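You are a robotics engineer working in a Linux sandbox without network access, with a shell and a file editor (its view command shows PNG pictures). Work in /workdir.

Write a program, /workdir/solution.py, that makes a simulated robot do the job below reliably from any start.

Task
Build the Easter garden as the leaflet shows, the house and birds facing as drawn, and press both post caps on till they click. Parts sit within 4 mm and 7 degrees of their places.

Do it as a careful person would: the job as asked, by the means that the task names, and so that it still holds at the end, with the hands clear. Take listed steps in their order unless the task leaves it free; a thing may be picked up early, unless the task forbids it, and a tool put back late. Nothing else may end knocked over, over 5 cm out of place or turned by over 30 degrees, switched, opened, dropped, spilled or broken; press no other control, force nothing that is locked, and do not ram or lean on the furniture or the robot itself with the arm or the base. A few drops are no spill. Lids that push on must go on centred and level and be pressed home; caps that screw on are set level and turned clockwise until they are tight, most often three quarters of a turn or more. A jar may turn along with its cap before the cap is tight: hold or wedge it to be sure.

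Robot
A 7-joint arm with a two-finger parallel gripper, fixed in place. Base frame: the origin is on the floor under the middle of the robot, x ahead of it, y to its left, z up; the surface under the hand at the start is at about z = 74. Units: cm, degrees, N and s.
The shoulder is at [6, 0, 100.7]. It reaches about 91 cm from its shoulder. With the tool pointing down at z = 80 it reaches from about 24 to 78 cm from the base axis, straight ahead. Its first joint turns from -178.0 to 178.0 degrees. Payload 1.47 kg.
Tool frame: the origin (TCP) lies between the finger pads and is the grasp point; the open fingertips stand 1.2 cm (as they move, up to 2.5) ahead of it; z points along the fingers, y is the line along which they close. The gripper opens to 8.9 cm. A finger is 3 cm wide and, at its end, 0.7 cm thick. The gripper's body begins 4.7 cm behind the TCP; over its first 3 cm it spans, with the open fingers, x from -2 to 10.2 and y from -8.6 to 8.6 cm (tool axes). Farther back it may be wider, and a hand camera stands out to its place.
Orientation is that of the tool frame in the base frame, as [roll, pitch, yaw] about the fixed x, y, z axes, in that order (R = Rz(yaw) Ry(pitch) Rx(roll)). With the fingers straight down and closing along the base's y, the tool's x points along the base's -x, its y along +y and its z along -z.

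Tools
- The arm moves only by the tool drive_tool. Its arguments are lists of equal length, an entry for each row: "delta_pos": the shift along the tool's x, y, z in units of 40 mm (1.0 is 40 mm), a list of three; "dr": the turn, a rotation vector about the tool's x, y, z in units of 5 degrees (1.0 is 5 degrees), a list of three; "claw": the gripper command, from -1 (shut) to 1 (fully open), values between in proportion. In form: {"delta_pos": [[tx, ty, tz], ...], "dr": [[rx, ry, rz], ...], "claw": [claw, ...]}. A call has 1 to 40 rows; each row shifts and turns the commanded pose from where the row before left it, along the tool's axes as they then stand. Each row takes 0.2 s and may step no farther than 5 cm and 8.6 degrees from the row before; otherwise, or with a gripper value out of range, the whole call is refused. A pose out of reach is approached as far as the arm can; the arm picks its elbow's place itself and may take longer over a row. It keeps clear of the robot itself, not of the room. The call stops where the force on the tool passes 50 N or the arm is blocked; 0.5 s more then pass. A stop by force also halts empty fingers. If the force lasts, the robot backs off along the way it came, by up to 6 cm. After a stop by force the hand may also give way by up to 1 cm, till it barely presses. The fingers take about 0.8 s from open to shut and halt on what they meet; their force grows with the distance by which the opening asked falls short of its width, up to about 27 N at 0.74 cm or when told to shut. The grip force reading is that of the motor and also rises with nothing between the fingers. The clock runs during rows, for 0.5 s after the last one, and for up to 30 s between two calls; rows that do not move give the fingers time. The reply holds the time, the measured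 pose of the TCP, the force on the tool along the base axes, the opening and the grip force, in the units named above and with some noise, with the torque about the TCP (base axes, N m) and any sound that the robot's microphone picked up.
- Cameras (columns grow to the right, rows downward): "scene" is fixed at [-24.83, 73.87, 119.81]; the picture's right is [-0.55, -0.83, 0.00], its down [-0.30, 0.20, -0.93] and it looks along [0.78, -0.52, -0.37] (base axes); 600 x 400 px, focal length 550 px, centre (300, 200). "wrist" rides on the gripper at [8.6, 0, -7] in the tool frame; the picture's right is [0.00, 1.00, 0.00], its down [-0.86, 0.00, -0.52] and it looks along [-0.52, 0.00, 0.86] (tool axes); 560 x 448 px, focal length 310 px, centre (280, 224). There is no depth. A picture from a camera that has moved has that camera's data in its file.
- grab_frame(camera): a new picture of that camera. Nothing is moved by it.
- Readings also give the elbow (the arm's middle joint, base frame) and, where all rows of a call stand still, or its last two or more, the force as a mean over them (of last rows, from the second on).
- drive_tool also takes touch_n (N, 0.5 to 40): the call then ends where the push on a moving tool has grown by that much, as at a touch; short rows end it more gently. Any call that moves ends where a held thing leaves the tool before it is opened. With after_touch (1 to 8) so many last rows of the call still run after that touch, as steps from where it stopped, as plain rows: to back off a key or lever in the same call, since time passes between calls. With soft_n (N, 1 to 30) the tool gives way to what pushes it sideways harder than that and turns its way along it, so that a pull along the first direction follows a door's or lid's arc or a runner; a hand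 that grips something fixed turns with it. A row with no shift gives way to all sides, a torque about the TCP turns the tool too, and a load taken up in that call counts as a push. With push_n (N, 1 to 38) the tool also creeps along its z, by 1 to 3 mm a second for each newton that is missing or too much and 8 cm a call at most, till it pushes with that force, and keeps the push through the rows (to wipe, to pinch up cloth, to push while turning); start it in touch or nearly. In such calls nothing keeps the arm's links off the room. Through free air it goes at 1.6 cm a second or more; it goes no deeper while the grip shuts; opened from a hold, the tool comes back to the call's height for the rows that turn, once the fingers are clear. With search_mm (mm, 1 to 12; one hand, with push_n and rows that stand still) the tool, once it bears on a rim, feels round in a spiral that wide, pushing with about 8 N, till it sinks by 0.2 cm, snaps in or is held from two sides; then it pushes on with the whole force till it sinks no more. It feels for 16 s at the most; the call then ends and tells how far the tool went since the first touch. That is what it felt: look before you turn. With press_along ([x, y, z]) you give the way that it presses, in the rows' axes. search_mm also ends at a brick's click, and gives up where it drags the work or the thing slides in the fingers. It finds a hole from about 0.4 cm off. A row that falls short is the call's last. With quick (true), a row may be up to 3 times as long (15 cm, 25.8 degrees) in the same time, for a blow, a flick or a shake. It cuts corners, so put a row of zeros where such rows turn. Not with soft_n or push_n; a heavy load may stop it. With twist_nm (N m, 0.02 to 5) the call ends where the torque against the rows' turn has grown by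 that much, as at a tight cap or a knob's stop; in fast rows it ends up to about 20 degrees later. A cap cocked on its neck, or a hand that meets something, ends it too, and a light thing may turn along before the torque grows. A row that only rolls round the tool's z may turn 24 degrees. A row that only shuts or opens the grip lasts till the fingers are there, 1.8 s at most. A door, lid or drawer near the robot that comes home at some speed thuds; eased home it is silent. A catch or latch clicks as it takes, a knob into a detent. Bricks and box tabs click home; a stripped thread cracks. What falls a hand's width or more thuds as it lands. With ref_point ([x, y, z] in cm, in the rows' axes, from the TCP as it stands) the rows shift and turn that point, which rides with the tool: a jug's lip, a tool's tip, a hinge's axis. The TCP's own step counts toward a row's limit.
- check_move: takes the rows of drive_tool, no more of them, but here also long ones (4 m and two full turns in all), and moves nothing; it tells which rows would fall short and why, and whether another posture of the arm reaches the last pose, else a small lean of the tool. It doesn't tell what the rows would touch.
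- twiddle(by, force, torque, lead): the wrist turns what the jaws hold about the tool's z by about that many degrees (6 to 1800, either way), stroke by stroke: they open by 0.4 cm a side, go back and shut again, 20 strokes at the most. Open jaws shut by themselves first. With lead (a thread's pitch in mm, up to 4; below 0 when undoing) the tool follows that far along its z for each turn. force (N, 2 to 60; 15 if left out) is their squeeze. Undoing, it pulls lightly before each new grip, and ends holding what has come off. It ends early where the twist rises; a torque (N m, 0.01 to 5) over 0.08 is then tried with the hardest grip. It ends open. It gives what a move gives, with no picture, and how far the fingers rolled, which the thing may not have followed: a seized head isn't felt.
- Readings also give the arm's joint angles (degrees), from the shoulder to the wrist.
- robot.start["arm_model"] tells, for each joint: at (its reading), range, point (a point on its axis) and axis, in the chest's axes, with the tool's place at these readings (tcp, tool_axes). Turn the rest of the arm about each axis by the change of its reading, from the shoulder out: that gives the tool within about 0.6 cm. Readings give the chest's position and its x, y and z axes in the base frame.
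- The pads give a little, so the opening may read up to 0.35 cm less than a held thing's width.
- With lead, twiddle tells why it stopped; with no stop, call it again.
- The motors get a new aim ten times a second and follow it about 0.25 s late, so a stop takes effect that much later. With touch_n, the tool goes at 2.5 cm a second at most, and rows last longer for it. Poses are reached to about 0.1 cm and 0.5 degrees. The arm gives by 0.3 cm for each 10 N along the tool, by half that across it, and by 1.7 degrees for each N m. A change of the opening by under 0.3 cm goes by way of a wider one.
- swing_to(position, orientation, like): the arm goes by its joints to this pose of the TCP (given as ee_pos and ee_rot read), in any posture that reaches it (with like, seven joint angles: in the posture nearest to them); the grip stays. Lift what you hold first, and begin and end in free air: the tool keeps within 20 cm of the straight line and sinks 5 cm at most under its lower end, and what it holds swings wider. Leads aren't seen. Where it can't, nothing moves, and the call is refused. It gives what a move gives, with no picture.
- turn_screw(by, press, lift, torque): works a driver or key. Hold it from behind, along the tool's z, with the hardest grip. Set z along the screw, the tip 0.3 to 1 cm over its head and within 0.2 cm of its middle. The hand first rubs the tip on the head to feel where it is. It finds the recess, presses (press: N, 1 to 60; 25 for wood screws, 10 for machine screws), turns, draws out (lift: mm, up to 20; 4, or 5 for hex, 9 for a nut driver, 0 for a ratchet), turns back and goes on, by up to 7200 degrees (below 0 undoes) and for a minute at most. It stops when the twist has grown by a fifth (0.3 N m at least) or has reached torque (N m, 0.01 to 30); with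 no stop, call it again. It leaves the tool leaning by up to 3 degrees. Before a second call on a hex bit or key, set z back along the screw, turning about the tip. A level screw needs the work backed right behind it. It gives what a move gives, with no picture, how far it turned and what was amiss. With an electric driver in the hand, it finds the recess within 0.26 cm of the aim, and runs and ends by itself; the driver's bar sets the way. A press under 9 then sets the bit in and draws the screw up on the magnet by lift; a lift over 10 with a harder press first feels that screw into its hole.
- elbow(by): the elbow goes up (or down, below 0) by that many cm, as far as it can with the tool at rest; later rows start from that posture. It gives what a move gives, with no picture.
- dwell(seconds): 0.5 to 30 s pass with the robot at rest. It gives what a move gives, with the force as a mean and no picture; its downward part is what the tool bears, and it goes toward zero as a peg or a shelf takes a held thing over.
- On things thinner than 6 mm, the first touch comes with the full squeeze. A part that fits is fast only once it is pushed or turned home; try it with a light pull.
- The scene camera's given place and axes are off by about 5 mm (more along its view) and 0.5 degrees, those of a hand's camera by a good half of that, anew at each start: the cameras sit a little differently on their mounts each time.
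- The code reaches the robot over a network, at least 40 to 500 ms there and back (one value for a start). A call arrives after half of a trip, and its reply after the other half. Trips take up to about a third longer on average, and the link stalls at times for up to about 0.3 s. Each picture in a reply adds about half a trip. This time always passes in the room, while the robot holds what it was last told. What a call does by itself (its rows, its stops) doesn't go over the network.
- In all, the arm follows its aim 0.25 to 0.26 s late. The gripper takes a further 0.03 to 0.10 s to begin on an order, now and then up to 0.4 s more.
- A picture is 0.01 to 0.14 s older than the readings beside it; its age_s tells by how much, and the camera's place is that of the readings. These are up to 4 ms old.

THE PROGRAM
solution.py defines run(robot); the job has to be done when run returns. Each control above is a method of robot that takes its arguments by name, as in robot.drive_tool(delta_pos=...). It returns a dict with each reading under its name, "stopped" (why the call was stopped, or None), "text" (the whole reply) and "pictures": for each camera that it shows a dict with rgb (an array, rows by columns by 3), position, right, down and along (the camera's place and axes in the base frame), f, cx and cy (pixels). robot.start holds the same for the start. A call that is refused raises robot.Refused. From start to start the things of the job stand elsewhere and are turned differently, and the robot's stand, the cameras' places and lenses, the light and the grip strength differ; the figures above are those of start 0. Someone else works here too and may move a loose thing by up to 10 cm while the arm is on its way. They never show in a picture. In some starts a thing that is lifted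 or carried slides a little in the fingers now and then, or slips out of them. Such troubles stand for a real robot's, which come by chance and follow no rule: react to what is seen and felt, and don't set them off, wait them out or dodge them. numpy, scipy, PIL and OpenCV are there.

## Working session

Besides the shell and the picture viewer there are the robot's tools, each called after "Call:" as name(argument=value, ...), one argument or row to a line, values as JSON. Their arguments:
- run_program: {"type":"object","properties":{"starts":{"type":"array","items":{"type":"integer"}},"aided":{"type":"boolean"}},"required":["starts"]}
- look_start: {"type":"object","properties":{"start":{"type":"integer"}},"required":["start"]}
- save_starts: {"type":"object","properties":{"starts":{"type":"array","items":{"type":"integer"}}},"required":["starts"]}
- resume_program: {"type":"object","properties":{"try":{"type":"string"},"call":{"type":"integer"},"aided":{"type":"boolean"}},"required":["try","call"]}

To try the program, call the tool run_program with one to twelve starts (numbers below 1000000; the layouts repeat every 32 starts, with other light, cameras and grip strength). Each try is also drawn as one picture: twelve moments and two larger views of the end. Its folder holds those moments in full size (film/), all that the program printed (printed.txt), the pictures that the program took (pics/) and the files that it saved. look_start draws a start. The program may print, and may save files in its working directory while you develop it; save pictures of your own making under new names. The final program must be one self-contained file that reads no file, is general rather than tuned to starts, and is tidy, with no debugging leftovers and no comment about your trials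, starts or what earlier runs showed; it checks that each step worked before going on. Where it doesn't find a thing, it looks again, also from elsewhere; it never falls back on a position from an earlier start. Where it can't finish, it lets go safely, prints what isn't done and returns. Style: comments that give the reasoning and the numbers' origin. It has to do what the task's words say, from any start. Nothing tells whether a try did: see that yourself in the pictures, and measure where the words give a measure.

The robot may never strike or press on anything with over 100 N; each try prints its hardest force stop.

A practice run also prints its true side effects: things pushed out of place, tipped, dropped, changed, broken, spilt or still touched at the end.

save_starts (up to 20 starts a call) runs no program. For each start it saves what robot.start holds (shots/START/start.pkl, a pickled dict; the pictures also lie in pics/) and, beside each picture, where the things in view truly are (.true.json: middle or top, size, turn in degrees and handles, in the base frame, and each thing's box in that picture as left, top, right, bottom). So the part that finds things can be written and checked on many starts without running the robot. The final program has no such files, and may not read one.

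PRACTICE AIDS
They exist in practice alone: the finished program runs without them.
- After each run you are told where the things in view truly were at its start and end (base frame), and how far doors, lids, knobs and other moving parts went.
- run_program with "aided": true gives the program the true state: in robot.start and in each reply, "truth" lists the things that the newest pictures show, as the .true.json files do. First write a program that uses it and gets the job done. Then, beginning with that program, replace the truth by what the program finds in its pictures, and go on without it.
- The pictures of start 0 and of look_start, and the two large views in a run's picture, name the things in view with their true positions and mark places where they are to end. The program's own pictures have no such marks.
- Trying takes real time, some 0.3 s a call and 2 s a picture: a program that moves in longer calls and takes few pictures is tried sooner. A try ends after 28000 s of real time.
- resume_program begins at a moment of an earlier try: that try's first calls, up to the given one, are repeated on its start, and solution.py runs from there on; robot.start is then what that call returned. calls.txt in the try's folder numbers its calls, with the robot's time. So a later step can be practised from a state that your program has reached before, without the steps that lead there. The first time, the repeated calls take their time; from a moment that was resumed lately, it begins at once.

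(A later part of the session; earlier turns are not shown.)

```bash
cd /workdir && cat src/h_scout.py src/i_fit.py
```

```text
# ---------------------------------------------------------------------------------------------
# Going about and looking
# ---------------------------------------------------------------------------------------------

class Setback(Exception):
    """Something didn't go as planned; the step begins again from what is seen then."""


class Scout:
    """Takes the hand from place to place, and keeps the world up to date with its camera."""

    TALLEST = 8.0  # no part reaches higher over the mat, however it lies
    SURVEY = ((-30, 8), (-10, -2), (14, 2), (36, 0), (38, 22), (24, 24))  # overlapping views of the mat and its surroundings

    def __init__(self, robot):
        self.robot, self.arm, self.rng = robot, Arm(robot), np.random.default_rng(0)
        self.router = Router(self.arm.kinematics)
        self.world = None
        self.part, self.held = None, None  # what is in the hand, and its pose in the tool's frame

    def load(self, gap=None):
        """The points that ride with the tool."""
        gap = self.arm.gap if gap is None else gap
        points = [HAND, both_sides(FINGER, gap)[0], both_sides(KNUCKLE, gap)[0]]
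        return np.vstack(points + ([apply(self.held, self.part.model.skin)] if self.part else []))

    def go_on(self):
        """After a move that should meet nothing."""
        if self.arm.stopped:
            raise Setback("the arm stopped: " + self.arm.stopped)

    def open_to(self, gap, relief):
        """Sets the empty fingers, high enough for them to meet nothing."""
        arm = self.arm
        if abs(arm.asked_gap - gap) > 0.01:
            clear = raised(relief, arm.aim, np.vstack([self.load(), self.load(gap)]))
            if clear[2, 3] > arm.aim[2, 3] + 1:
                arm.line(clear)
            arm.set_gap(gap)

    def travel(self, T, relief):
        """Up, over and down to T."""
        arm = self.arm
        for least in range(3):
            route = self.router.route(relief, arm.q, arm.aim, T, self.load(), least)
            if route is None:
                break
            if route[0][2, 3] > arm.aim[2, 3] + 0.3:
                arm.line(route[0])
                self.go_on()
            try:
                for swing in route[1]:
                    arm.swing(*swing)
                    self.go_on()
            except self.robot.Refused:
                continue
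            if arm.aim[2, 3] > T[2, 3] + 0.1:
                arm.line(T, touch_n=6)
                self.go_on()
            return
        raise Setback("no way there")

    def views_of(self, points, distances, count, slant, skip=(), cautious=False):
        """Pictures of some points. Cautious, the hand stays over whatever may lie about unseen."""
        world = self.world
        relief = Relief(world.kit, world.shapes(), self.TALLEST) if cautious else world.relief()
        if self.part is None:
            self.open_to(Arm.WIDEST, relief)
        views = []
        for T in self.router.viewpoints(self.arm, relief, world.screens(*skip), points, self.load(), distances, count, slant):
            self.travel(T, relief)
            views.append(self.arm.look())
        return views

    def find_plate(self):
        """The plate's rough pose and the picture of it, taken high over the green things that the scene camera sees."""
        arm = self.arm
        scene = View(self.robot.grab_frame(camera="scene")["pictures"]["scene"], np.eye(4))
        ahead = [turn(UP, a)[:2, 0] * 48 for a in (0, 35, -35, 70, -70)]
        for middle in [patch.mean(0) for patch in green_patches(scene)[:2]] + ahead:
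            for _ in range(2):  # the second look is centred on the green that the first one shows
                T = arm.looking(np.r_[middle, TABLE_Z], -UP, 45, np.r_[middle, 0], 8)
                q, reached = arm.kinematics.inverse(T)
                if not reached[0]:
                    break
                try:
                    arm.swing(T, q[0])
                except self.robot.Refused:
                    break
                view = arm.look()
                plate, patches = plate_in(view), green_patches(view)
                if plate is not None:
                    return plate, view
                if not patches:
                    break
                middle = patches[0].mean(0)
        raise Setback("the plate wasn't found")

    def get_bearings(self):
        """Finds the kit, corrects the camera's mount on the plate, and notes where every part lies."""
        self.arm.mount[:] = np.eye(4)
        plate, view = self.find_plate()
        self.world = world = World(plate, [view])
        world.leaflet.T = find_leaflet([Evidence(view, world)], world, self.rng)
        views = [view] + self.views_of(apply(plate, PLATE.corners), (27, 32), 3, 35, [world.plate], cautious=True)
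        plate, support = calibrate(plate, views, world.screens(world.plate))
        if support < 0.7 or len(views) < 3:
            raise Setback("the pictures of the plate don't agree")
        leaflet, self.world = world.leaflet, World(plate, views)
        world, self.world.leaflet = self.world, leaflet
        views += self.survey()
        self.track(world.holders, views)
        leaflet.T = None
        leaflet.T = find_leaflet([Evidence(view, world) for view in views], world, self.rng)
        for part in world.parts:
            if part.T is None:
                self.identify(part, views)

    def survey(self):
        return [view for at in self.SURVEY
                for view in self.views_of(apply(self.world.kit, [(*at, 0)]), (36, 42), 1, 0, self.world.parts, cautious=True)]

    def track(self, carrier, views):
        """Follows the plate or the holders, which lie loose on the table. Tells whether the views show it."""
        others = self.world.screens(carrier) + ([(self.part.model, self.arm.T @ self.held)] if self.part else [])
        level = near(carrier.T, carrier.model.middle, (0.3, 0.3, 0.01), (0.01, 0.01, 1.5))
        T, support = fit(carrier.model, carrier.T, views, level, (7, 4, 2.5, 1.5), others)
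        if support > 0.5:
            self.world.shift(carrier, T)
        return support > 0.5

    def refind_plate(self):
        world = self.world
        views = self.views_of(apply(world.plate.T, [PLATE.middle]), (42,), 1, 0, world.things(), cautious=True)
        if not self.track(world.plate, views):
            plate, view = self.find_plate()
            world.shift(world.plate, shifted(plate, (world.kit[2, 3] - plate[2, 3]) * UP))
            self.track(world.plate, [view])

    def identify(self, part, views, around=None, within=np.inf, thorough=False):
        """Looks for a part in the views, and notes where it lies. Tells whether it was there."""
        world = self.world
        evidences, others = [Evidence(view, world, [part]) for view in views], world.screens(part)
        places = spot(part.model, evidences, world, around, within)[:3]
        sightings = [recognise(part.model, place, evidences, world, others, self.rng) for place in places]
        if part.T is not None:
            sightings.append(Sighting(part.model, part.T, evidences, others))
        best = max((s for s in sightings if s.holds), key=lambda s: s.merit, default=None)
        if best:
            best = refine(part.model, best, evidences, others) if thorough else best
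            part.T = best.T
            self.dbg = best
        return bool(best)

    def search(self, part, around=None):
        """Looks for a part where it last was, and failing that all over the table."""
        part.T = part.carrier = None
        if around is not None and self.identify(part, self.views_of(around[None], (32, 38), 3, 25, cautious=True), around, 20):
            return
        if not self.identify(part, self.survey()):
            raise Setback("it is nowhere to be seen")

    def locate(self, part):
        """Measures a loose part's pose from close by, and sees to it that its neighbours are as noted."""
        for _ in range(3):
            if part.T is None:
                self.search(part)
            place = apply(part.T, part.model.core.middle)
            views = self.views_of(apply(part.T, part.model.corners), (20, 25, 31), 3, 35, [part])
            if len(views) < 2 or not self.identify(part, views, place, 12, thorough=True):
                self.search(part, place)
            elif np.linalg.norm(apply(part.T, part.model.core.middle) - place) < 4:  # else it was at the pictures' edge
                self.review(views, part)
                return views
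        raise Setback("its pose stays unclear")

    def review(self, views, but):
        """Checks the other loose parts that the views show, and looks for those that are gone."""
        world = self.world
        for part in [p for p in world.parts if p is not but and p.T is not None and p.carrier is None]:
            place = apply(part.T, part.model.core.middle)
            showing = [view for view in views if view.shows(view.pixels(place), 25)]
            if len(showing) < 2:
                continue
            sighting = Sighting(part.model, part.T, [Evidence(view, world, [part]) for view in showing], world.screens(part))
            if sighting.holds and sighting.support > 0.6:
                part.T = sighting.T
            elif sighting.area > part.model.radius ** 2 and not self.identify(part, views, place, 14):
                self.search(part, place)


# ---------------------------------------------------------------------------------------------
# Picking up, setting in and pressing home
# ---------------------------------------------------------------------------------------------

# How far a held part's heading may be off, and how far off it still goes in (degrees). The rail's
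# ends and a peg's corners have 0.1 cm to spare; flat pads square the other parts well enough.
HEADING = {RAIL: (0.3, 0.5), HEN: (2, 5), CHICK: (3, 5), EGG: (3, 5)}


class Fitter(Scout):
    """Carries out single moves, checking each stage by touch and by eye."""

    LIGHT = 3.5  # N; enough for a hole's chamfer to lead the foot in, too little to tip the part in the fingers
    FIRM = 10.0  # N; once the hole holds the foot
    HOME = 0.2  # cm that a part may stand proud, half of what the task allows

    def pick(self, part, move, views):
        arm, relief = self.arm, self.world.relief()
        self.open_to(move.opening, relief)
        self.travel(approach_to(part.T @ move.tool), relief)
        self.last_look(part, views)
        tool = part.T @ move.tool
        arm.line(along_tool(tool, -3.0), step=1.0, touch_n=4)
        if not arm.stopped:
            arm.line(tool, step=0.5, touch_n=4)
        if np.linalg.norm(arm.T[:3, 3] - tool[:3, 3]) < 0.35:
            arm.set_gap(0)
            if -0.45 < arm.gap - move.width < 0.25:  # the pads give by up to 0.35 cm
                # The fingers have centred the part; along the pads it is where they found it.
                self.held = pose(apply(inv(arm.T), tool[:3, 3]) * [1, 0, 1]) @ inv(move.tool)
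                self.part, self.lay, self.grip = part, part.T, arm.gap
                part.T = part.carrier = None
                arm.rise(1.5, step=0.4)
                return self.check_grip()
            arm.set_gap(max(move.opening, arm.gap + 0.5))
        part.carrier = None
        part.shunned.append(tool)
        self.withdraw()
        raise Setback("the fingers didn't get it")

    def last_look(self, part, views):
        """Someone may have moved the part while the arm was on its way."""
        world, model, view = self.world, part.model, self.arm.look()
        if part.carrier:
            self.track(part.carrier, [view])
        others = world.screens(part)
        T, support = fit(model, part.T, [view], near(part.T, model.middle, (0.2, 0.2, 0.02), (1, 1, 3)), others=others)
        shift, turned = differ(model, T, part.T)
        if support < 0.5 or shift > (0.4 if part.carrier else 0.2) or turned > 8:
            part.carrier = None
            raise Setback("it isn't where it was")
        part.T = fit(model, part.T, views + [view], near(part.T, model.middle, 0.1, 1), (1.5,), others)[0] if views else T

    def check_grip(self):
        if self.arm.gap < 0.5 * self.grip:
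            self.part.lost_at = np.r_[self.arm.T[:2, 3], self.world.kit[2, 3] + 1]
            self.part = None
            raise Setback("it slipped out of the fingers")

    def withdraw(self):
        self.arm.line(along_tool(self.arm.aim, -3.0), step=0.75)
        self.arm.rise(3)

    def regard(self, carrier):
        """One picture tells how the part sits in the fingers, and where the carrier below it is."""
        self.check_grip()
        view = self.arm.look()
        self.held = in_fingers(self.part.model, self.held, view)
        return carrier is self.world.mat or self.track(carrier, [view])

    def place(self, move, seats):
        """Takes the held part to one of the seats and lets go of it there. Gives that seat."""
        arm, world = self.arm, self.world
        for _ in range(4):
            relief = world.relief()
            self.travel(raised(relief, move.seat.T @ inv(self.held), self.load()), relief)
            if not self.regard(move.seat.carrier):
                if move.seat.carrier is not world.plate:
                    raise Setback("the holder doesn't show")
                self.refind_plate()
                continue
            if np.abs(apply(move.tool @ self.held, self.part.model.corners) - self.part.model.corners).max() > 0.3:
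                move = self.replan(move, seats, relief)
            above = raised(relief, move.seat.T @ inv(self.held), self.load())
            if turn_size(above[:3, :3], arm.aim[:3, :3]) < 25 and np.linalg.norm(above[:3, 3] - arm.aim[:3, 3]) < 4:
                arm.line(above)
                (self.insert if move.seat.depth else self.set_down)(move.seat)
                self.let_go(move.opening, move.seat.carrier)
                return move.seat
        raise Setback("it doesn't come to rest over its place")

    def replan(self, move, seats, relief):
        """With the part as it really sits in the fingers, another of the seats may suit the hand better."""
        now = (self.arm.T @ self.held)[:3, :3]
        nearby = [Seat(s.carrier, s.on_carrier, s.depth, s.cost + turn_size(s.T[:3, :3], now) / 30) for s in seats]
        move = plan_move(Grasps([inv(self.held)], [move.width], [move.opening], [0.0]), None, nearby, relief, self.router)
        if move is None:
            raise Setback("it sits too badly in the fingers")
        return move

    def over(self, seat, height, off=(0, 0, 0)):
        """The tool's pose with the part so high over its seat, and off by (x, y, degrees) in the seat's frame."""
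        return shifted(seat.T @ pose((*off[:2], 0), turn(UP, off[2])) @ inv(self.held), height * UP)

    def proud(self, seat):
        return (self.arm.T @ self.held)[2, 3] - seat.T[2, 3]

    def set_down(self, seat):
        self.arm.line(self.over(seat, 0.7), step=0.5, touch_n=4)
        if not self.arm.stopped:
            self.arm.line(self.over(seat, -0.8), step=0.1, touch_n=2)
        self.check_grip()

    def insert(self, seat):
        """From straight above, gets the part into its seat, with a new look and a wider search each time round."""
        arm = self.arm
        for breadth in (1, 1.6, 2.5):
            arm.line(self.over(seat, seat.depth + 0.6), step=0.5, touch_n=4)
            if arm.stopped:
                arm.rise(0.6)
            self.regard(seat.carrier)
            if turn_size(self.over(seat, 0)[:3, :3], arm.aim[:3, :3]) > 12:
                break  # the hand's room wasn't checked for that
            if self.feel_in(seat, breadth):
                return
        arm.rise(1.0)
        raise Setback("it didn't go in")

    def feel_in(self, seat, breadth):
        """Dabs the foot at the hole, each time where the misses so far leave the best odds. Tells whether it went in.

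        A hole takes the foot only from 0.1 cm off, and the joints' friction lets the arm stray by
        as much. Sliding the foot over the rim instead would tip the part or drag the loose plate.
        """
        arm, rng = self.arm, self.rng
        doubt, slack = HEADING.get(self.part.model, (0, 360))
        sight = unit(seat.T[:3, 3] - apply(self.over(seat, 0), CAMERA_PLACE))
        guesses = breadth * rng.standard_t(3, (3000, 3)) * (0.06, 0.06, doubt)
        guesses[:, :2] += breadth * 0.07 * rng.standard_t(3, (3000, 1)) * (sight @ seat.T[:3, :2])  # one picture tells depth badly
        guesses[0], odds, rim = 0, np.ones(len(guesses)), None

        def takes(feet, window):
            return np.exp(-0.5 * (((feet[:, None] - guesses) / (window, window, slack)) ** 2).sum(-1))

        chances = takes(guesses[:400], 0.08)
        for _ in range(12):
            arm.line(self.over(seat, seat.depth + 0.25, guesses[(chances @ odds).argmax()]), step=0.3, touch_n=self.LIGHT)
            height = self.sink(seat)
            if height < self.HOME + 0.1 or (height < seat.depth - 0.6 and seat.depth < 2 and self.held_sideways()):
                return True
            if height < seat.depth - 0.3:  # caught askew
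                arm.rise(seat.depth + 0.3 - height, step=0.4)
                return False
            if rim is None and height > seat.depth + 0.1:  # it hangs lower than thought, so also farther along the line of sight
                lower = sight * (height - seat.depth) / max(-sight[2], 0.5)
                self.held = inv(arm.T) @ shifted(arm.T @ self.held, np.r_[lower[:2], seat.depth - height])
            rim = height
            foot = inv(seat.T) @ arm.T @ self.held
            odds *= 1 - 0.85 * takes(np.r_[foot[:2, 3], np.degrees(np.arctan2(foot[1, 0], foot[0, 0]))][None], 0.06)[0]
        return False

    def sink(self, seat):
        """Lowers the part as long as it gains ground. Gives how proud it then stands.

        The arm stops 0.25 s late and takes 30 N a cm, so at 0.2 cm a second it overshoots by 1.5 N.
        A touch also takes the strain out of the arm, so that the next push starts better centred.
        """
        arm, before = self.arm, seat.depth
        arm.rise(seat.depth - 0.6 - self.proud(seat), step=0.04, touch_n=self.LIGHT)
        while self.HOME < self.proud(seat) < before - 0.03:
            before = self.proud(seat)
            if arm.stopped and before > 0.6:
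                arm.rise(-0.5, step=0.04, touch_n=self.LIGHT)
            else:
                arm.rise(-before - 0.5, step=0.1, touch_n=self.FIRM if before < 0.6 else self.LIGHT)
        self.check_grip()
        return self.proud(seat)

    def held_sideways(self):
        """Whether a hole holds the foot: along the fingers' closing line the part can't give way in them."""
        arm, start = self.arm, self.arm.aim
        arm.line(start @ pose((0, 0.35, 0)), step=0.04, touch_n=2.5)
        held = bool(arm.stopped)
        arm.line(start)
        return held

    def let_go(self, opening, carrier):
        arm, part = self.arm, self.part
        arm.line(arm.T)  # takes the load off, so that nothing springs when the fingers open
        part.T, part.carrier = arm.T @ self.held, None if carrier is self.world.mat else carrier
        self.part = None
        arm.set_gap(opening)
        self.withdraw()

    def standing(self, part, seat, views):
        """How high the views show the part over its seat; None if it doesn't stand there."""
        model, others = part.model, self.world.screens(part)
        self.track(seat.carrier, views)
        guesses = [shifted(seat.T, height * UP) for height in np.arange(0, seat.depth, 0.45)]
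        fits = [fit(model, T, views, near(T, (0, 0, 0), (0.04, 0.04, 0.2), 2), others=others) for T in guesses]
        T, support = max(fits, key=lambda f: f[1] - 0.1 * abs(f[0][2, 3] - seat.T[2, 3]))
        height = T[2, 3] - seat.T[2, 3]
        shift, turned = differ(model, T, shifted(seat.T, height * UP))
        if support < 0.55 or shift > 0.3 or turned > 5.5:
            return None
        part.T = T
        return height

    def press(self, part, force):
        """Presses on the top of a part with the shut fingers."""
        arm, relief = self.arm, self.world.relief()
        points = apply(part.T, part.model.points)
        top = points[points[:, 2] > points[:, 2].max() - 0.1]
        top = np.r_[top[:, :2].mean(0), top[:, 2].max()]
        down = [self.world.plate.T[:3, :3] @ turn(UP, a) @ turn(X_AXIS, 180) for a in range(0, 360, 15)]
        tools = np.array([pose(top + (fingertip(0) + 0.3) * UP, R) for R in down])
        q, good = self.router.postures(relief, tools)
        free = room(relief, tools, 0.0)
        cost = np.where(good & (free >= 0), cramp(free) + strain_of(q) + np.abs(q - arm.q).max(1) / 180, np.inf)
        if not np.isfinite(cost.min()):
            raise Setback("there is no room to press it")
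        tool = tools[cost.argmin()]
        self.open_to(0.0, relief)
        self.travel(tool, relief)
        arm.rise(-1.5 - force * Arm.GIVE[2], step=0.15, touch_n=force)
        arm.line(shifted(tool, 5 * UP))
```

```bash
cd /workdir && cat src/j_job.py dev/hooks.py dev/mk.sh dev/lib.py dev/cfg.py
```

```text
# ---------------------------------------------------------------------------------------------
# The job
# ---------------------------------------------------------------------------------------------

class Step:
    """One part's place on the plate: its foot's pose there, and how deep it goes in."""

    def __init__(self, model, on_plate, depth):
        self.model, self.on_plate, self.depth = model, on_plate, depth
        self.part, self.seat, self.moves = None, None, 0  # the part that stands there and how; the moves spent

    def seats(self, plate):
        return [Seat(plate, self.on_plate @ S, self.depth) for S in self.model.symmetries]


def leaflet_steps():
    """The steps in the leaflet's order."""
    def at(xy, z, facing=0):
        return pose((*xy, z), turn(UP, facing))

    pegged, socketed = PLATE_TOP - PEG, PLATE_TOP - SOCKET
    shoulder = pegged + 4.7  # of the posts; the pickets' tips stand 3 cm higher, the posts' pins 1.8 cm
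    rows = ([(POST, at((x, FENCE_Y), pegged), PEG) for x in POST_XS]
            + [(PICKET, at((x, FENCE_Y), socketed), SOCKET) for x in PICKET_XS]
            + [(RAIL, at((0, FENCE_Y), shoulder), 3.0)]
            + [(CAP, at((x, FENCE_Y), shoulder + 0.8), 1.0) for x in POST_XS]
            + [(HOUSE, at(HOUSE_HOLE, pegged), PEG), (ROOF, at(HOUSE_HOLE, pegged + 5.69), PEG)]
            + [(TULIPS[paint], at(hole, socketed), SOCKET) for paint, hole in TULIP_HOLES.items()]
            + [(HEN, at(HEN_HOLE, pegged), PEG)]  # looks to the right
            + [(CHICK, at(hole, pegged, -90), PEG) for hole in CHICK_HOLES]  # look to the front
            + [(EGG, at(EGG_HOLE, pegged), PEG)])
    return [Step(*row) for row in rows]


# The holders in which a part can be stood up for a new grasp: their holes, the depth, and the ways that it fits.
STANDS = {POST: (RACKED_POSTS, PEG, 4), PICKET: (RACKED_PICKETS, SOCKET, 2), HOUSE: ([HOUSE_STAND], PEG, 2),
          **{model: (PEG_STANDS, PEG, 4) for model in (HEN, CHICK, EGG)},
          **{model: (TULIP_STANDS, SOCKET, 12) for model in TULIPS.values()}}


class Builder(Fitter):
    """Decides which move comes next, and starts over where one goes wrong."""

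    DETOUR = 4.0  # what a second grasp costs, on the scale of a move's costs
    MOVES = 10  # for one step; most take one or two

    def __init__(self, robot):
        super().__init__(robot)
        self.steps = leaflet_steps()

    def free_spots(self, relief):
        """The two roomiest places on the mat, away from the table's edge and at an easy reach."""
        kit = self.world.kit
        grid = apply(kit, box(np.arange(-34.0, 35), np.arange(-2.0, 22), (0,)))
        cost = -sum((relief.at(grid, margin) < kit[2, 3] + 0.05) * 1.0 for margin in (1.5, 2.5, 3.5, 4.5, 6.0))
        cost += 0.15 * (relief.at(grid, 10.0) - kit[2, 3]) + abs(np.linalg.norm((grid - self.router.kinematics.shoulder)[:, :2], axis=1) - 48) / 12
        first = grid[cost.argmin()]
        return [first, grid[np.where(np.linalg.norm(grid - first, axis=1) > 10, cost, np.inf).argmin()]]

    def rests(self, model, R, relief):
        """Seats on the mat for a part in the attitude R, in every heading."""
        seats = []
        for rank, place in enumerate(self.free_spots(relief)):
            for heading in range(0, 360, 30):
                turned = turn(UP, heading) @ R
                T = pose(place - turned @ model.middle * [1, 1, 0] - (model.points @ turned[2]).min() * UP, turned)
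                if headroom(relief, T[None], model.skin, 0.7)[0] > -0.05:
                    seats.append(Seat(self.world.mat, inv(self.world.mat.T) @ T, 0, 0.5 * rank))
        return seats

    def stands(self, model, relief):
        holes, depth, ways = STANDS.get(model, ((), 0, 0))
        seats = [Seat(self.world.holders, pose((*hole, HOLDER_TOP - depth), turn(UP, 360 * k / ways)), depth)
                 for hole in holes for k in range(ways)]
        body = model.skin[model.skin[:, 2] > depth + 0.1]
        return [seat for seat in seats if min(headroom(relief, seat.T[None], points, 0.4)[0] for points in (body, [depth * UP])) > -0.05]

    def grasps_on(self, part):
        grasps = Grasps.on(part.model, part.T)
        for tool in part.shunned:
            grasps.cost += 4 * (turn_size((part.T @ grasps.tools)[:, :3, :3], tool[:3, :3]) < 20)
        return grasps

    def plan(self, part, seats):
        """The next move toward the seats, and all the seats that would do for that move; None if there is none."""
        model, relief, grasps = part.model, self.world.relief(part), self.grasps_on(part)
        direct = plan_move(grasps, part.T, seats, relief, self.router)
        if direct and direct.cost < 2 * self.DETOUR:
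            return direct, seats
        # By way of a stand or a free spot; each is worth what the move from there to the seats would cost.
        lying = model.settled(part.T[:3, :3])
        attitudes = [lying] * int(lying[2, 2] < 0.99) + [np.eye(3)] * (model in (ROOF, CAP, RAIL, HOUSE))
        stops = []
        for group in [self.stands(model, relief)] + [self.rests(model, R, relief) for R in attitudes]:
            onward = Grasps.on(model, group[0].T) if group else None
            known = {}
            for stop in group:
                key = tuple(stop.T[:3, :3].round(2).ravel()) if stop.depth == 0 else tuple(stop.T[:3, 3 if model.round else slice(4)].round(2).ravel())
                if key not in known:
                    known[key] = plan_move(onward, stop.T, seats[::2 if model.round else 1], relief, self.router)
                if known[key]:
                    stop.cost += self.DETOUR + known[key].cost
                    stops.append(stop)
        detour = plan_move(grasps, part.T, stops, relief, self.router)
        if direct and not (detour and detour.cost < direct.cost):
            return direct, seats
        if detour:
            return detour, stops
        return self.plan_aside(part)

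    def plan_aside(self, part):
        """Any move to a free spot, as upright as can be."""
        model, relief, R = part.model, self.world.relief(part), part.T[:3, :3]
        stops, attitudes = self.stands(model, relief), []
        righting = np.cross(R[:, 2], UP) + 1e-3 * R[:, 1]
        for attempt in [R, *(turn(righting, a) @ R for a in (50, 100) if a < angle(R[:, 2], UP) + 10), *(R @ turn(UP, a) for a in (90, -90))]:
            settled = model.settled(attempt)
            if all(angle(settled[2], other[2]) > 20 for other in attitudes):
                attitudes.append(settled)
                for stop in self.rests(model, settled, relief):
                    stop.cost += angle(settled[:, 2], UP) / 10 + 4 * (len(attitudes) == 1)
                    stops.append(stop)
        move = plan_move(self.grasps_on(part), part.T, stops, relief, self.router)
        return move and (move, stops)

    def clear_away(self, part):
        """Takes a part to a free spot. Tells whether the hand could get at it."""
        views = [] if part.carrier else self.locate(part)
        planned = self.plan_aside(part)
        if planned:
            self.pick(part, planned[0], views)
            self.place(*planned)
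        return bool(planned)

    def parts_near(self, points, distance, but, built_in=()):
        """The loose parts, and those of the given models on the plate, that come so near to the points; nearest first."""
        tree = cKDTree(points[:, :2])
        gaps = {p: tree.query(apply(p.T, p.model.skin)[:, :2])[0].min() for p in self.world.parts
                if p is not but and p.T is not None and (p.carrier is None or p.carrier is self.world.plate and p.model in built_in)}
        return sorted((p for p in gaps if gaps[p] < distance), key=lambda p: (p.carrier is not None, gaps[p]))

    def make_room(self, part, seat):
        """Clears away what keeps the hand from the part's seat, or from the part itself."""
        if any(self.clear_away(other) for other in self.parts_near(apply(seat.T, part.model.skin), 5, part)):
            return
        for other in self.parts_near(apply(part.T, part.model.skin), 8, part, (HEN, CHICK, EGG, *TULIPS.values())):
            if self.clear_away(other) and self.clear_away(part):
                return
        raise Setback("the hand can't get at it")

    def advance(self, part, seats):
        """Makes one move for the sake of a step. Gives the seat if the part is now in it."""
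        if any(self.clear_away(other) for other in self.parts_near(apply(seats[0].T, part.model.skin), 0.5, part)):
            return None
        views = [] if part.carrier is self.world.holders else self.locate(part)
        nearest = min(seats, key=lambda seat: turn_size(seat.T[:3, :3], part.T[:3, :3]))
        shift, turned = differ(part.model, part.T, nearest.T)
        if shift < 0.3 and turned < 6:  # it only looked wrong, or has dropped in
            part.carrier = self.world.plate
            return nearest
        planned = self.plan(part, seats)
        if not planned:
            return self.make_room(part, seats[0])
        self.pick(part, planned[0], views)
        seat = self.place(*planned)
        return seat if seat.carrier is self.world.plate else None

    def confirm(self, part, seat):
        """Sees that a part stands in its seat, and presses it home if it isn't."""
        for force in (10, 20, None):
            height = self.standing(part, seat, [self.arm.look()])
            if height is None or height > self.HOME:
                height = self.standing(part, seat, self.views_of(apply(seat.T, part.model.corners), (20, 25), 2, 45, [part]))
            if height is not None and height < self.HOME + 0.1 * (force is None):
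                return
            if height is None or force is None:
                part.carrier = None
                raise Setback("it doesn't stand in its place")
            self.press(part, force)

    def click_on(self, cap, clicks):
        """Presses a cap until the microphone has heard more than so many clicks."""
        for force in (25, 33, 40):
            if self.arm.clicks == clicks:
                self.press(cap, force)
        if self.arm.clicks == clicks:
            raise Setback("it didn't click")

    def recover(self):
        """Gets the hand empty and into free air."""
        if self.part is None:
            return
        try:
            self.check_grip()
            model, relief = self.part.model, self.world.relief()
            stops = self.rests(model, model.settled(self.lay[:3, :3]), relief)
            grasp = Grasps([inv(self.held)], [self.arm.gap], [self.arm.gap + 1.2], [0.0])
            move = plan_move(grasp, None, stops, relief, self.router)
            if move:
                self.place(move, stops)
        except Setback as setback:
            print(f"While setting it down: {setback}.")
        if self.part:  # as it is, straight down on a free spot
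            relief = self.world.relief()
            try:
                self.travel(raised(relief, pose(self.free_spots(relief)[0], self.arm.aim[:3, :3]), self.load()), relief)
            except Setback:
                pass
            self.arm.rise(self.world.kit[2, 3] - self.arm.aim[2, 3], step=0.4, touch_n=3)
            self.let_go(self.arm.gap + 1.2, self.world.mat)

    def is_done(self, step):
        return step.seat is not None and step.part.carrier is self.world.plate

    def work_on(self, step):
        """Spends one move on a step."""
        world = self.world
        taken = [other.part for other in self.steps if other is not step]
        if step.part is None:
            step.part = min((p for p in world.parts if p.model is step.model and p not in taken), key=lambda p: p.T is None)
            step.clicks = self.arm.clicks
        step.seat, step.moves = None, step.moves + 1
        try:
            seat = self.advance(step.part, step.seats(world.plate))
            if seat:
                self.confirm(step.part, seat)
                if step.model is CAP:
                    self.click_on(step.part, step.clicks)
                step.seat = seat
        except Setback as setback:
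            print(f"The {step.part.name}: {setback}.")
            self.recover()

    def inspect(self):
        """Looks the garden over once more, since a later move may have knocked an earlier part."""
        plate = self.world.plate
        views = self.views_of(apply(plate.T, PLATE.corners), (27, 32), 4, 35, self.world.things())
        for step in self.steps:
            height = self.standing(step.part, step.seat, views)
            if height is None or height > self.HOME + 0.1:
                print(f"The {step.part.name} needs a second look.")
                step.seat = None

    def build(self):
        """Tells whether the garden was finished."""
        for _ in range(3):
            try:
                self.get_bearings()
                break
            except Setback as setback:
                print(f"While looking around: {setback}.")
        else:
            return False
        for inspected in (False, True):
            while (step := next((s for s in self.steps if not self.is_done(s)), None)):
                if step.moves == self.MOVES:
                    return False
                self.work_on(step)
            if not inspected:
                self.inspect()
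        return True


def run(robot):
    builder = Builder(robot)
    finished = builder.build()
    builder.arm.rise(8)
    if finished:
        print("The garden is built, and both caps have clicked.")
    else:
        print("Not done:", ", ".join(NAMES[s.model] for s in builder.steps if not builder.is_done(s)) + ".")


# ---- development hooks ----
import pickle, time, os, traceback, re, copy
np.set_printoptions(precision=2, suppress=True, linewidth=220)
LOG = open('log.txt', 'w'); T0 = time.time(); STATE = dict(calls=0, depth=0, job=None, pics=[])
ALL = [MAT, HOLDERS, PLATE, LEAFLET, POST, PICKET, RAIL, CAP, HOUSE, ROOF, HEN, CHICK, EGG, *TULIPS.values()]
def log(*a):
    LOG.write(f"[{STATE['calls']:4d} {time.time()-T0:5.0f}] " + '  ' * STATE['depth'] + ' '.join(map(str, a)) + '\n'); LOG.flush()
class Pk(pickle.Pickler):
    def persistent_id(self, o):
        if isinstance(o, Model): return ALL.index(o)
        if isinstance(o, Relief): return 'relief'
        if isinstance(o, type) and o in (World, Thing, Seat, Kinematics): return o.__name__
class Un(pickle.Unpickler):
    def persistent_load(self, i): return None if i == 'relief' else globals()[i] if isinstance(i, str) else ALL[i]
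def kitp(T, m=None):
    w = STATE['job'].world; A = inv(w.kit) @ T
    return f"{apply(A, m.middle) if m else A[:3,3]} tilt {angle(A[:3,2],UP):.0f} yaw {np.degrees(np.arctan2(A[1,0],A[0,0])):.0f}"
def snap(job):
    w = job.world
    return None if w is None else dict(things=[(t.name, ALL.index(t.model), t.T, None if t.carrier is None else t.carrier.name) for t in (w.mat, w.holders, w.plate, w.leaflet, *w.parts)],
                                       tint=w.tint, held=job.held if job.part else None, part=job.part and w.parts.index(job.part))
class Spy:
    def __init__(s, r): s.r = r; s.start = r.start; s.Refused = r.Refused
    def __getattr__(s, n):
        f = getattr(s.r, n)
        def g(**k):
            STATE['calls'] += 1
            try: o = f(**k)
            except s.r.Refused as e: log('REFUSED', n, e); raise
            job = STATE['job']
            if n == 'grab_frame':
                if job: STATE['pics'].append(dict(call=STATE['calls'], cam=k['camera'], pic={a: b for a, b in o['pictures'][k['camera']].items() if a != 'rgb'}, T=camera_pose(o['pictures'][k['camera']]) @ inv(job.arm.camera), gap=job.arm.gap, mount=job.arm.mount.copy(), snap=snap(job), truth=o.get('truth')))
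            else:
                extra = [l for l in o['text'].split('\n') if l and not re.match(r'(time|ee_pos|ee_rot|force|torque|finger_gap|grasp_force|joint angles|elbow|chest|joints allow|stopped in)', l) and not (l.startswith('mean force') and 'push_n' not in k)]
                opts = {a: b for a, b in k.items() if a in ('touch_n', 'push_n', 'search_mm')}
                if extra or o['stopped'] or np.linalg.norm(o['force']) > 3 or STATE.get('verbose'):
                    h = ''
                    if STATE.get('seat') and job.part: h = 'foot %s' % apply(inv(STATE['seat'].T) @ pose(o['ee_pos'], Rotation.from_euler('xyz', o['ee_rot'], degrees=True).as_matrix()) @ job.held, np.zeros(3))
                    log('.', *opts.values(), 'F', o['force'], 'gap', o['finger_gap'], h, '|', (o['stopped'] or '').replace('stopped in ', '').replace('the force on the tool changed by as much as was asked', 'TOUCH').split(';')[0][:90], '|', ' '.join(extra)[:200])
            return o
        return g
def wrap(cls, name, before=None, after=None):
    f = getattr(cls, name)
    def g(self, *a, **k):
        if before:
            t = before(self, *a, **k)
            if t: log(name, t)
        STATE['depth'] += 1
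        try: r = f(self, *a, **k)
        except Setback as e: log('SETBACK in', name, e); raise
        finally: STATE['depth'] -= 1
        if after:
            t = after(self, r, *a, **k)
            if t: log(name, '->', t)
        return r
    setattr(cls, name, g)
def sight(s): return f"sup {s.support:.2f} paint {s.paint:.1f} area {s.area:.1f} merit {s.merit:.1f}"
def movetxt(job, part, pl):
    if not pl: return 'NONE'
    m = pl[0]; K = job.world.kit; a, b = inv(K) @ part.T @ m.tool, inv(K) @ m.seat.T @ m.tool
    return f"to {m.seat.carrier.name} {kitp(m.seat.T)} cost {m.cost:.1f} w {m.width} open {m.opening:.1f} lean {angle(a[:3,2],-UP):.0f}/{angle(b[:3,2],-UP):.0f} cam {a[:3,0].round(1)} {b[:3,0].round(1)} tcp {m.tool[:3,3]}"
def reg(job, r, c):
    b, s, T = job.dbg; A = job.arm.T[:3, :3]; m = job.part.model
    def d(X):
        e = difference(X, T, np.zeros(3)).reshape(2, 3) @ A; return f"{e[0]} {np.degrees(e[1]).round(1)}"
    return f"{r} kept {d(b.T)} {sight(b)} | slid {d(s.T)} {sight(s)} {'TAKEN' if np.allclose(job.arm.T @ job.held, s.T) else ''}"
def step_before(job, model, T, depth):
    n = STATE['step'] = STATE.get('step', -1) + 1
    with open(f'state{n:02d}.pkl', 'wb') as f:
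        Pk(f).dump(dict(step=n, calls=STATE['calls'], world=job.world, kin=job.arm.kinematics, mount=job.arm.mount, camera=job.arm.camera, aim=job.arm.aim, asked=job.arm.asked_gap, q=job.arm.q, done=getattr(job, 'done', None)))
    pickle.dump(STATE['pics'], open('pics.pkl', 'wb'))
    return f"==== {n} {[p.name for p in job.world.parts if p.model is model][0]}"
def ins_before(job, seat): STATE['seat'] = seat; STATE['verbose'] = VERBOSE
def ins_after(job, r, seat): STATE['seat'] = None; STATE['verbose'] = False; return str(r)
def track_before(job, c, v): STATE['was'] = c.T
def track_after(job, r, c, v):
    e = difference(c.T, STATE['was'], c.model.middle)
    if not r or np.abs(e[:2]).max() > 0.06 or abs(e[5]) > 0.004: return f"{c.name} {r} {e[:2]} {np.degrees(e[5]):.2f}"
wrap(Builder, 'do_step', step_before, lambda j, r, *a: None if r else 'FAILED')
wrap(Builder, 'plan', None, lambda j, r, p, s: movetxt(j, p, r))
wrap(Builder, 'plan_aside', None, lambda j, r, p: movetxt(j, p, r))
wrap(Builder, 'clear_away', lambda j, p: p.name)
wrap(Builder, 'recover', lambda j: 'holding' if j.part else None)
wrap(Scout, 'identify', None, lambda j, r, p, *a, **k: f"{p.name} {r} " + (kitp(p.T, p.model) + ' ' + sight(j.dbg) if r else ''))
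wrap(Scout, 'search', lambda j, p, *a: p.name)
wrap(Scout, 'track', track_before, track_after)
wrap(Scout, 'get_bearings', None, lambda j, r: f"kit {j.world.kit[:3,3]} mount {j.arm.mount[:3,3]} leaflet {kitp(j.world.leaflet.T)}")
wrap(Fitter, 'pick', None, lambda j, r, p, m, v: f"gap {j.arm.gap} of {m.width} off {(j.held @ m.tool)[:3,3]}")
wrap(Fitter, 'last_look', lambda j, p, v: STATE.update(wasp=p.T), lambda j, r, p, v: f"{difference(p.T, STATE['wasp'], p.model.middle)[:3]} {sight(j.dbg)}")
wrap(Fitter, 'regard', None, reg)
wrap(Fitter, 'insert', ins_before, ins_after)
wrap(Fitter, 'standing', None, lambda j, r, p, s, v: f"{r if r is None else round(r,2)} n{len(v)} {sight(j.dbg)} {difference(j.dbg.T, s.T, p.model.middle)[:3]} turn {differ(p.model, j.dbg.T, s.T)[1]:.1f}")
wrap(Fitter, 'press', lambda j, p, f: f"{p.name} {f}")
_run = run
def run(robot):
    spy = Spy(robot)
    try:
        if RESUME:
            st = Un(open(RESUME, 'rb')).load(); s0 = dict(robot.start)
            job = Builder.__new__(Builder); arm = Arm.__new__(Arm)
            arm.robot, arm.kinematics, arm.mount, arm.camera, arm.aim, arm.asked_gap = spy, st['kin'], st['mount'], st['camera'], st['aim'], st['asked']; arm.read(robot.start)
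            job.robot, job.arm, job.rng, job.router, job.world, job.part, job.held = spy, arm, np.random.default_rng(0), Router(arm.kinematics), st['world'], None, None
            job.world.shift(job.world.plate, job.world.plate.T); STATE.update(job=job, calls=st['calls'], step=st['step'] - 1); job.done = st['done']
            steps = leaflet_steps()
            for k in (STEPS or range(st['step'], len(steps))):
                STATE['step'] = k - 1; job.do_step(*steps[k])
        else:
            job = STATE['job'] = Builder(spy)
            if STEPS:
                job.get_bearings(); steps = leaflet_steps()
                for k in STEPS: STATE['step'] = k - 1; job.do_step(*steps[k])
            else: job.build()
    except Exception: log(traceback.format_exc()); print(traceback.format_exc()[-600:])
    pickle.dump(STATE['pics'], open('pics.pkl', 'wb')); log('end')
#!/bin/bash
# mk.sh [STEPS] [RESUME] [VERBOSE]
cd /workdir; printf '\nSTEPS=%s\nRESUME=%s\nVERBOSE=%s\n' "${1:-None}" "${2:-None}" "${3:-False}" > dev/cfg.py
cat src/*.py dev/cfg.py dev/hooks.py > solution.py; python3 -m py_compile solution.py; python3 -m pyflakes solution.py 2>/dev/null | head
import glob,os,pickle,time,sys,json
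_src=os.path.join(os.path.dirname(os.path.abspath(__file__)),'..','src')
for _f in sorted(glob.glob(_src+'/*.py')): exec(compile(open(_f).read(),_f,'exec'))
from mont import mont
np.set_printoptions(precision=3,suppress=True,linewidth=200)
def overlay(things,v,S=2,at=None,half=None,gamma=.75,col=(0,255,255),others=()):
    if at is None: M=np.array([[S,0,(S-1)/2],[0,S,(S-1)/2]]); size=tuple((v.size*S).astype(int))
    else: c=v.pixels(at); M=np.array([[S,0,half*S-S*c[0]],[0,S,half*S-S*c[1]]]); size=(int(2*half*S),)*2
    im=cv2.warpAffine(v.rgb,M,size,flags=cv2.INTER_CUBIC); im=(255*(im/255.)**gamma).astype(np.uint8)
    for m,T in things:
        p,n=outline(m,T,v,others)
        for q in v.pixels(apply(T,p))@M[:,:2].T+M[:,2]: cv2.circle(im,tuple(np.round(q).astype(int)),1 if S>2 else 0,col,-1)
    return im
def views_of(run,mount=None):
    mount=np.eye(4) if mount is None else mount; L=pickle.load(open(f'/workdir/runs/{run}/log.pkl','rb'))
    out=[]
    for l in L:
        v=View(l['pic'],mount,l['T'],l['gap']) if l['cam']=='wrist' else View(l['pic'],np.eye(4)); v.tag=l.get('tag'); v.truth=l.get('truth'); v.cam=l['cam']; out.append(v)
    return out
def yaw(T): return np.degrees(np.arctan2(T[1,0],T[0,0]))
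def cal_views(run):
    K,m=pickle.load(open(f'/workdir/runs/{run}/cal.pkl','rb')); return K,views_of(run,m)
def topview(vs,K,z=0,S=8,U=(-58,58),W=(-16,52),grid=10):
    u,w=np.meshgrid(np.arange(U[0],U[1],1/S),np.arange(W[1],W[0],-1/S)); X=apply(K,np.stack([u,w,u*0+z],-1)); best=np.full(u.shape,1e9); im=np.zeros(u.shape+(3,),np.uint8)
    for v in vs:
        p=v.pixels(X); d=np.linalg.norm((X-v.T[:3,3])[...,:2],axis=-1)/(v.T[2,3]-74); ok=v.shows(p,1)&(d<best); best[ok]=d[ok]
        im[ok]=cv2.remap(v.rgb,p.astype(np.float32),None,cv2.INTER_LINEAR)[ok]
    for k in range(-60,60,grid):
        if U[0]<k<U[1]: im[::5,int((k-U[0])*S)]=255; cv2.putText(im,str(k),(int((k-U[0])*S),im.shape[0]-3),0,.4,(255,255,0))
        if W[0]<k<W[1]: im[int((W[1]-k)*S),::5]=255; cv2.putText(im,str(k),(2,int((W[1]-k)*S)),0,.4,(255,255,0))
    return im
def shape_fit(fn,par,free,items,dof=(),reaches=(5,3,2,1.5),sig=.5):
    """items: list of [T,views]; fits shared shape parameters and each item's pose"""
    par=dict(par); par0=dict(par); E=np.eye(6)[list(dof)]; nd=len(dof)
    def pts(raw,key):
        k,i,j,t=key; P=[np.asarray(r[0],float) for r in raw]; off=np.cumsum([0]+[len(p) for p in P]); P=np.vstack(P); return P[off[k]+i]*(1-t)[:,None]+P[off[k]+j]*t[:,None]
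    for reach in reaches:
        m=Model(*fn(**par)); own=np.concatenate([[k]*len(s.ends) for k,s in enumerate(m.solids)]); ends=np.vstack([s.ends for s in m.solids]); D=[]
        for n,(T,vs) in enumerate(items):
            for mt in match(m,T,vs,reach):
                a,d=m.edges[:,0],m.edges[:,1]-m.edges[:,0]; t=((mt[1][:,None]-a)*d).sum(-1)/(d*d).sum(-1); e=np.linalg.norm(a+np.clip(t,0,1)[...,None]*d-mt[1][:,None],axis=-1).argmin(1)
                D.append((n,mt,(own[e],ends[e,0],ends[e,1],t[np.arange(len(e)),e])))
        def un(x): return {**par,**dict(zip(free,x))},[nudged(T,x[len(free)+n*nd:len(free)+n*nd+nd]@E if nd else np.zeros(6),T[:3,3]) for n,(T,_) in enumerate(items)]
        def res(x):
            p,Ts=un(x); raw=fn(**p)
            return np.concatenate([misses(Ts[n],mt[0],pts(raw,key),mt[2],mt[3])*mt[4] for n,mt,key in D]+[[(p[k]-par0[k])/sig for k in free]])
        s=least_squares(res,np.r_[[par[k] for k in free],np.zeros(nd*len(items))],loss='cauchy',f_scale=max(.3,reach/5),max_nfev=12)
        par,Ts=un(s.x)
        for it,T in zip(items,Ts): it[0]=T
    print(fn.__name__,'med',np.median(np.abs(s.fun)).round(2),{k:round(float(par[k]),3) for k in free}); return par
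import inspect
def defaults(fn): return {k:p.default for k,p in inspect.signature(fn).parameters.items()}
def labels(v,things,step=1):
    yy,xx=np.mgrid[:448:step,:560:step]; rays=v.rays(np.c_[xx.ravel(),yy.ravel()]); best=np.full(len(rays),np.inf); lab=np.full(len(rays),'',object)
    for m,T in things:
        d,k=cast(m.solids,apply(inv(T),v.T[:3,3]),rays@T[:3,:3]); w=d<best; best[w]=d[w]; lab[w]=m.paints[k[w]]
    return lab.reshape(xx.shape)
def truth_of(s):
    out={}
    for f in glob.glob(f'/workdir/shots/{s%32}/pics/*.true.json'):
        for t in json.load(open(f))['things']: out[(t['name'],*t['centre'])]=t
    return list(out.values())
TNAMES={'hen house':HOUSE,'hen house roof':ROOF,'wooden hen':HEN,'peg chick':CHICK,'garden egg':EGG,'post cap':CAP,'fence picket':PICKET,'fence post':POST,'fence rail':RAIL}
def vs_truth(m,T,truth):
    c=apply(T,m.middle); cand=[t for t in truth if TNAMES.get(t['name'])is m or ('tulip' in t['name'] and m in TULIPS.values())]
    cand=[t for t in cand if np.linalg.norm(t['centre']-c)<4]
    tilt=angle(T[:3,2],UP)
    if not cand: return f'tilt {tilt:.0f}'
    t=min(cand,key=lambda t:np.linalg.norm(t['centre']-c)); per=360/len(m.symmetries)
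    y=yaw(T)+90*(m is CHICK) if not m.round else np.degrees(np.arctan2(T[1,2],T[0,2]))+90
    if m.round: per=360
    return f"d {np.round(c-t['centre'],2)} tilt {tilt:.0f}/{t['tilt']} dyaw {(y-t['yaw']+per/2)%per-per/2:.1f}"
ALL = [MAT, HOLDERS, PLATE, LEAFLET, POST, PICKET, RAIL, CAP, HOUSE, ROOF, HEN, CHICK, EGG, *TULIPS.values()]
def runpath(run): return glob.glob(f'/workdir/runs/{int(run):03d}_*')[0]
def shots(run):
    L=pickle.load(open(runpath(run)+'/pics.pkl','rb')); F=sorted((f for f in glob.glob(runpath(run)+'/pics/*.png') if '/000_' not in f),key=lambda f:int(os.path.basename(f).split('_')[0]))
    J=[np.array(json.load(open(f[:-3]+'json'))['position']) for f in F]
    for p in L: p['file']=F[int(np.argmin([np.abs(j-p['pic']['position']).sum() for j in J]))]
    return {p['call']:p for p in L}
def shot(run,call,P=None,off=0):
    """view, world, held part (or None), record"""
    p=(P or shots(run))[call]; f=p['file']
    pic=dict(p['pic'],rgb=cv2.imread(f)[...,::-1]); v=View(pic,p['mount'].copy(),p['T'],p['gap']) if p['cam']=='wrist' else View(pic,np.eye(4))
    s=p['snap']
    if s is None: return v,None,None,p
    W=World.__new__(World); th=[Thing(n,ALL[k],T) for n,k,T,c in s['things']]; W.mat,W.holders,W.plate,W.leaflet=th[:4]; W.parts=th[4:]; W.tint=s['tint']
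    for t,(n,k,T,c) in zip(th,s['things']): t.carrier={'plate':W.plate,'holders':W.holders,None:None}[c]
    W.ground=W.relief(W.leaflet,*W.parts); p['held']=s['held']
    return v,W,(None if s['part'] is None else W.parts[s['part']]),p

STEPS=None
RESUME=None
VERBOSE=False
```

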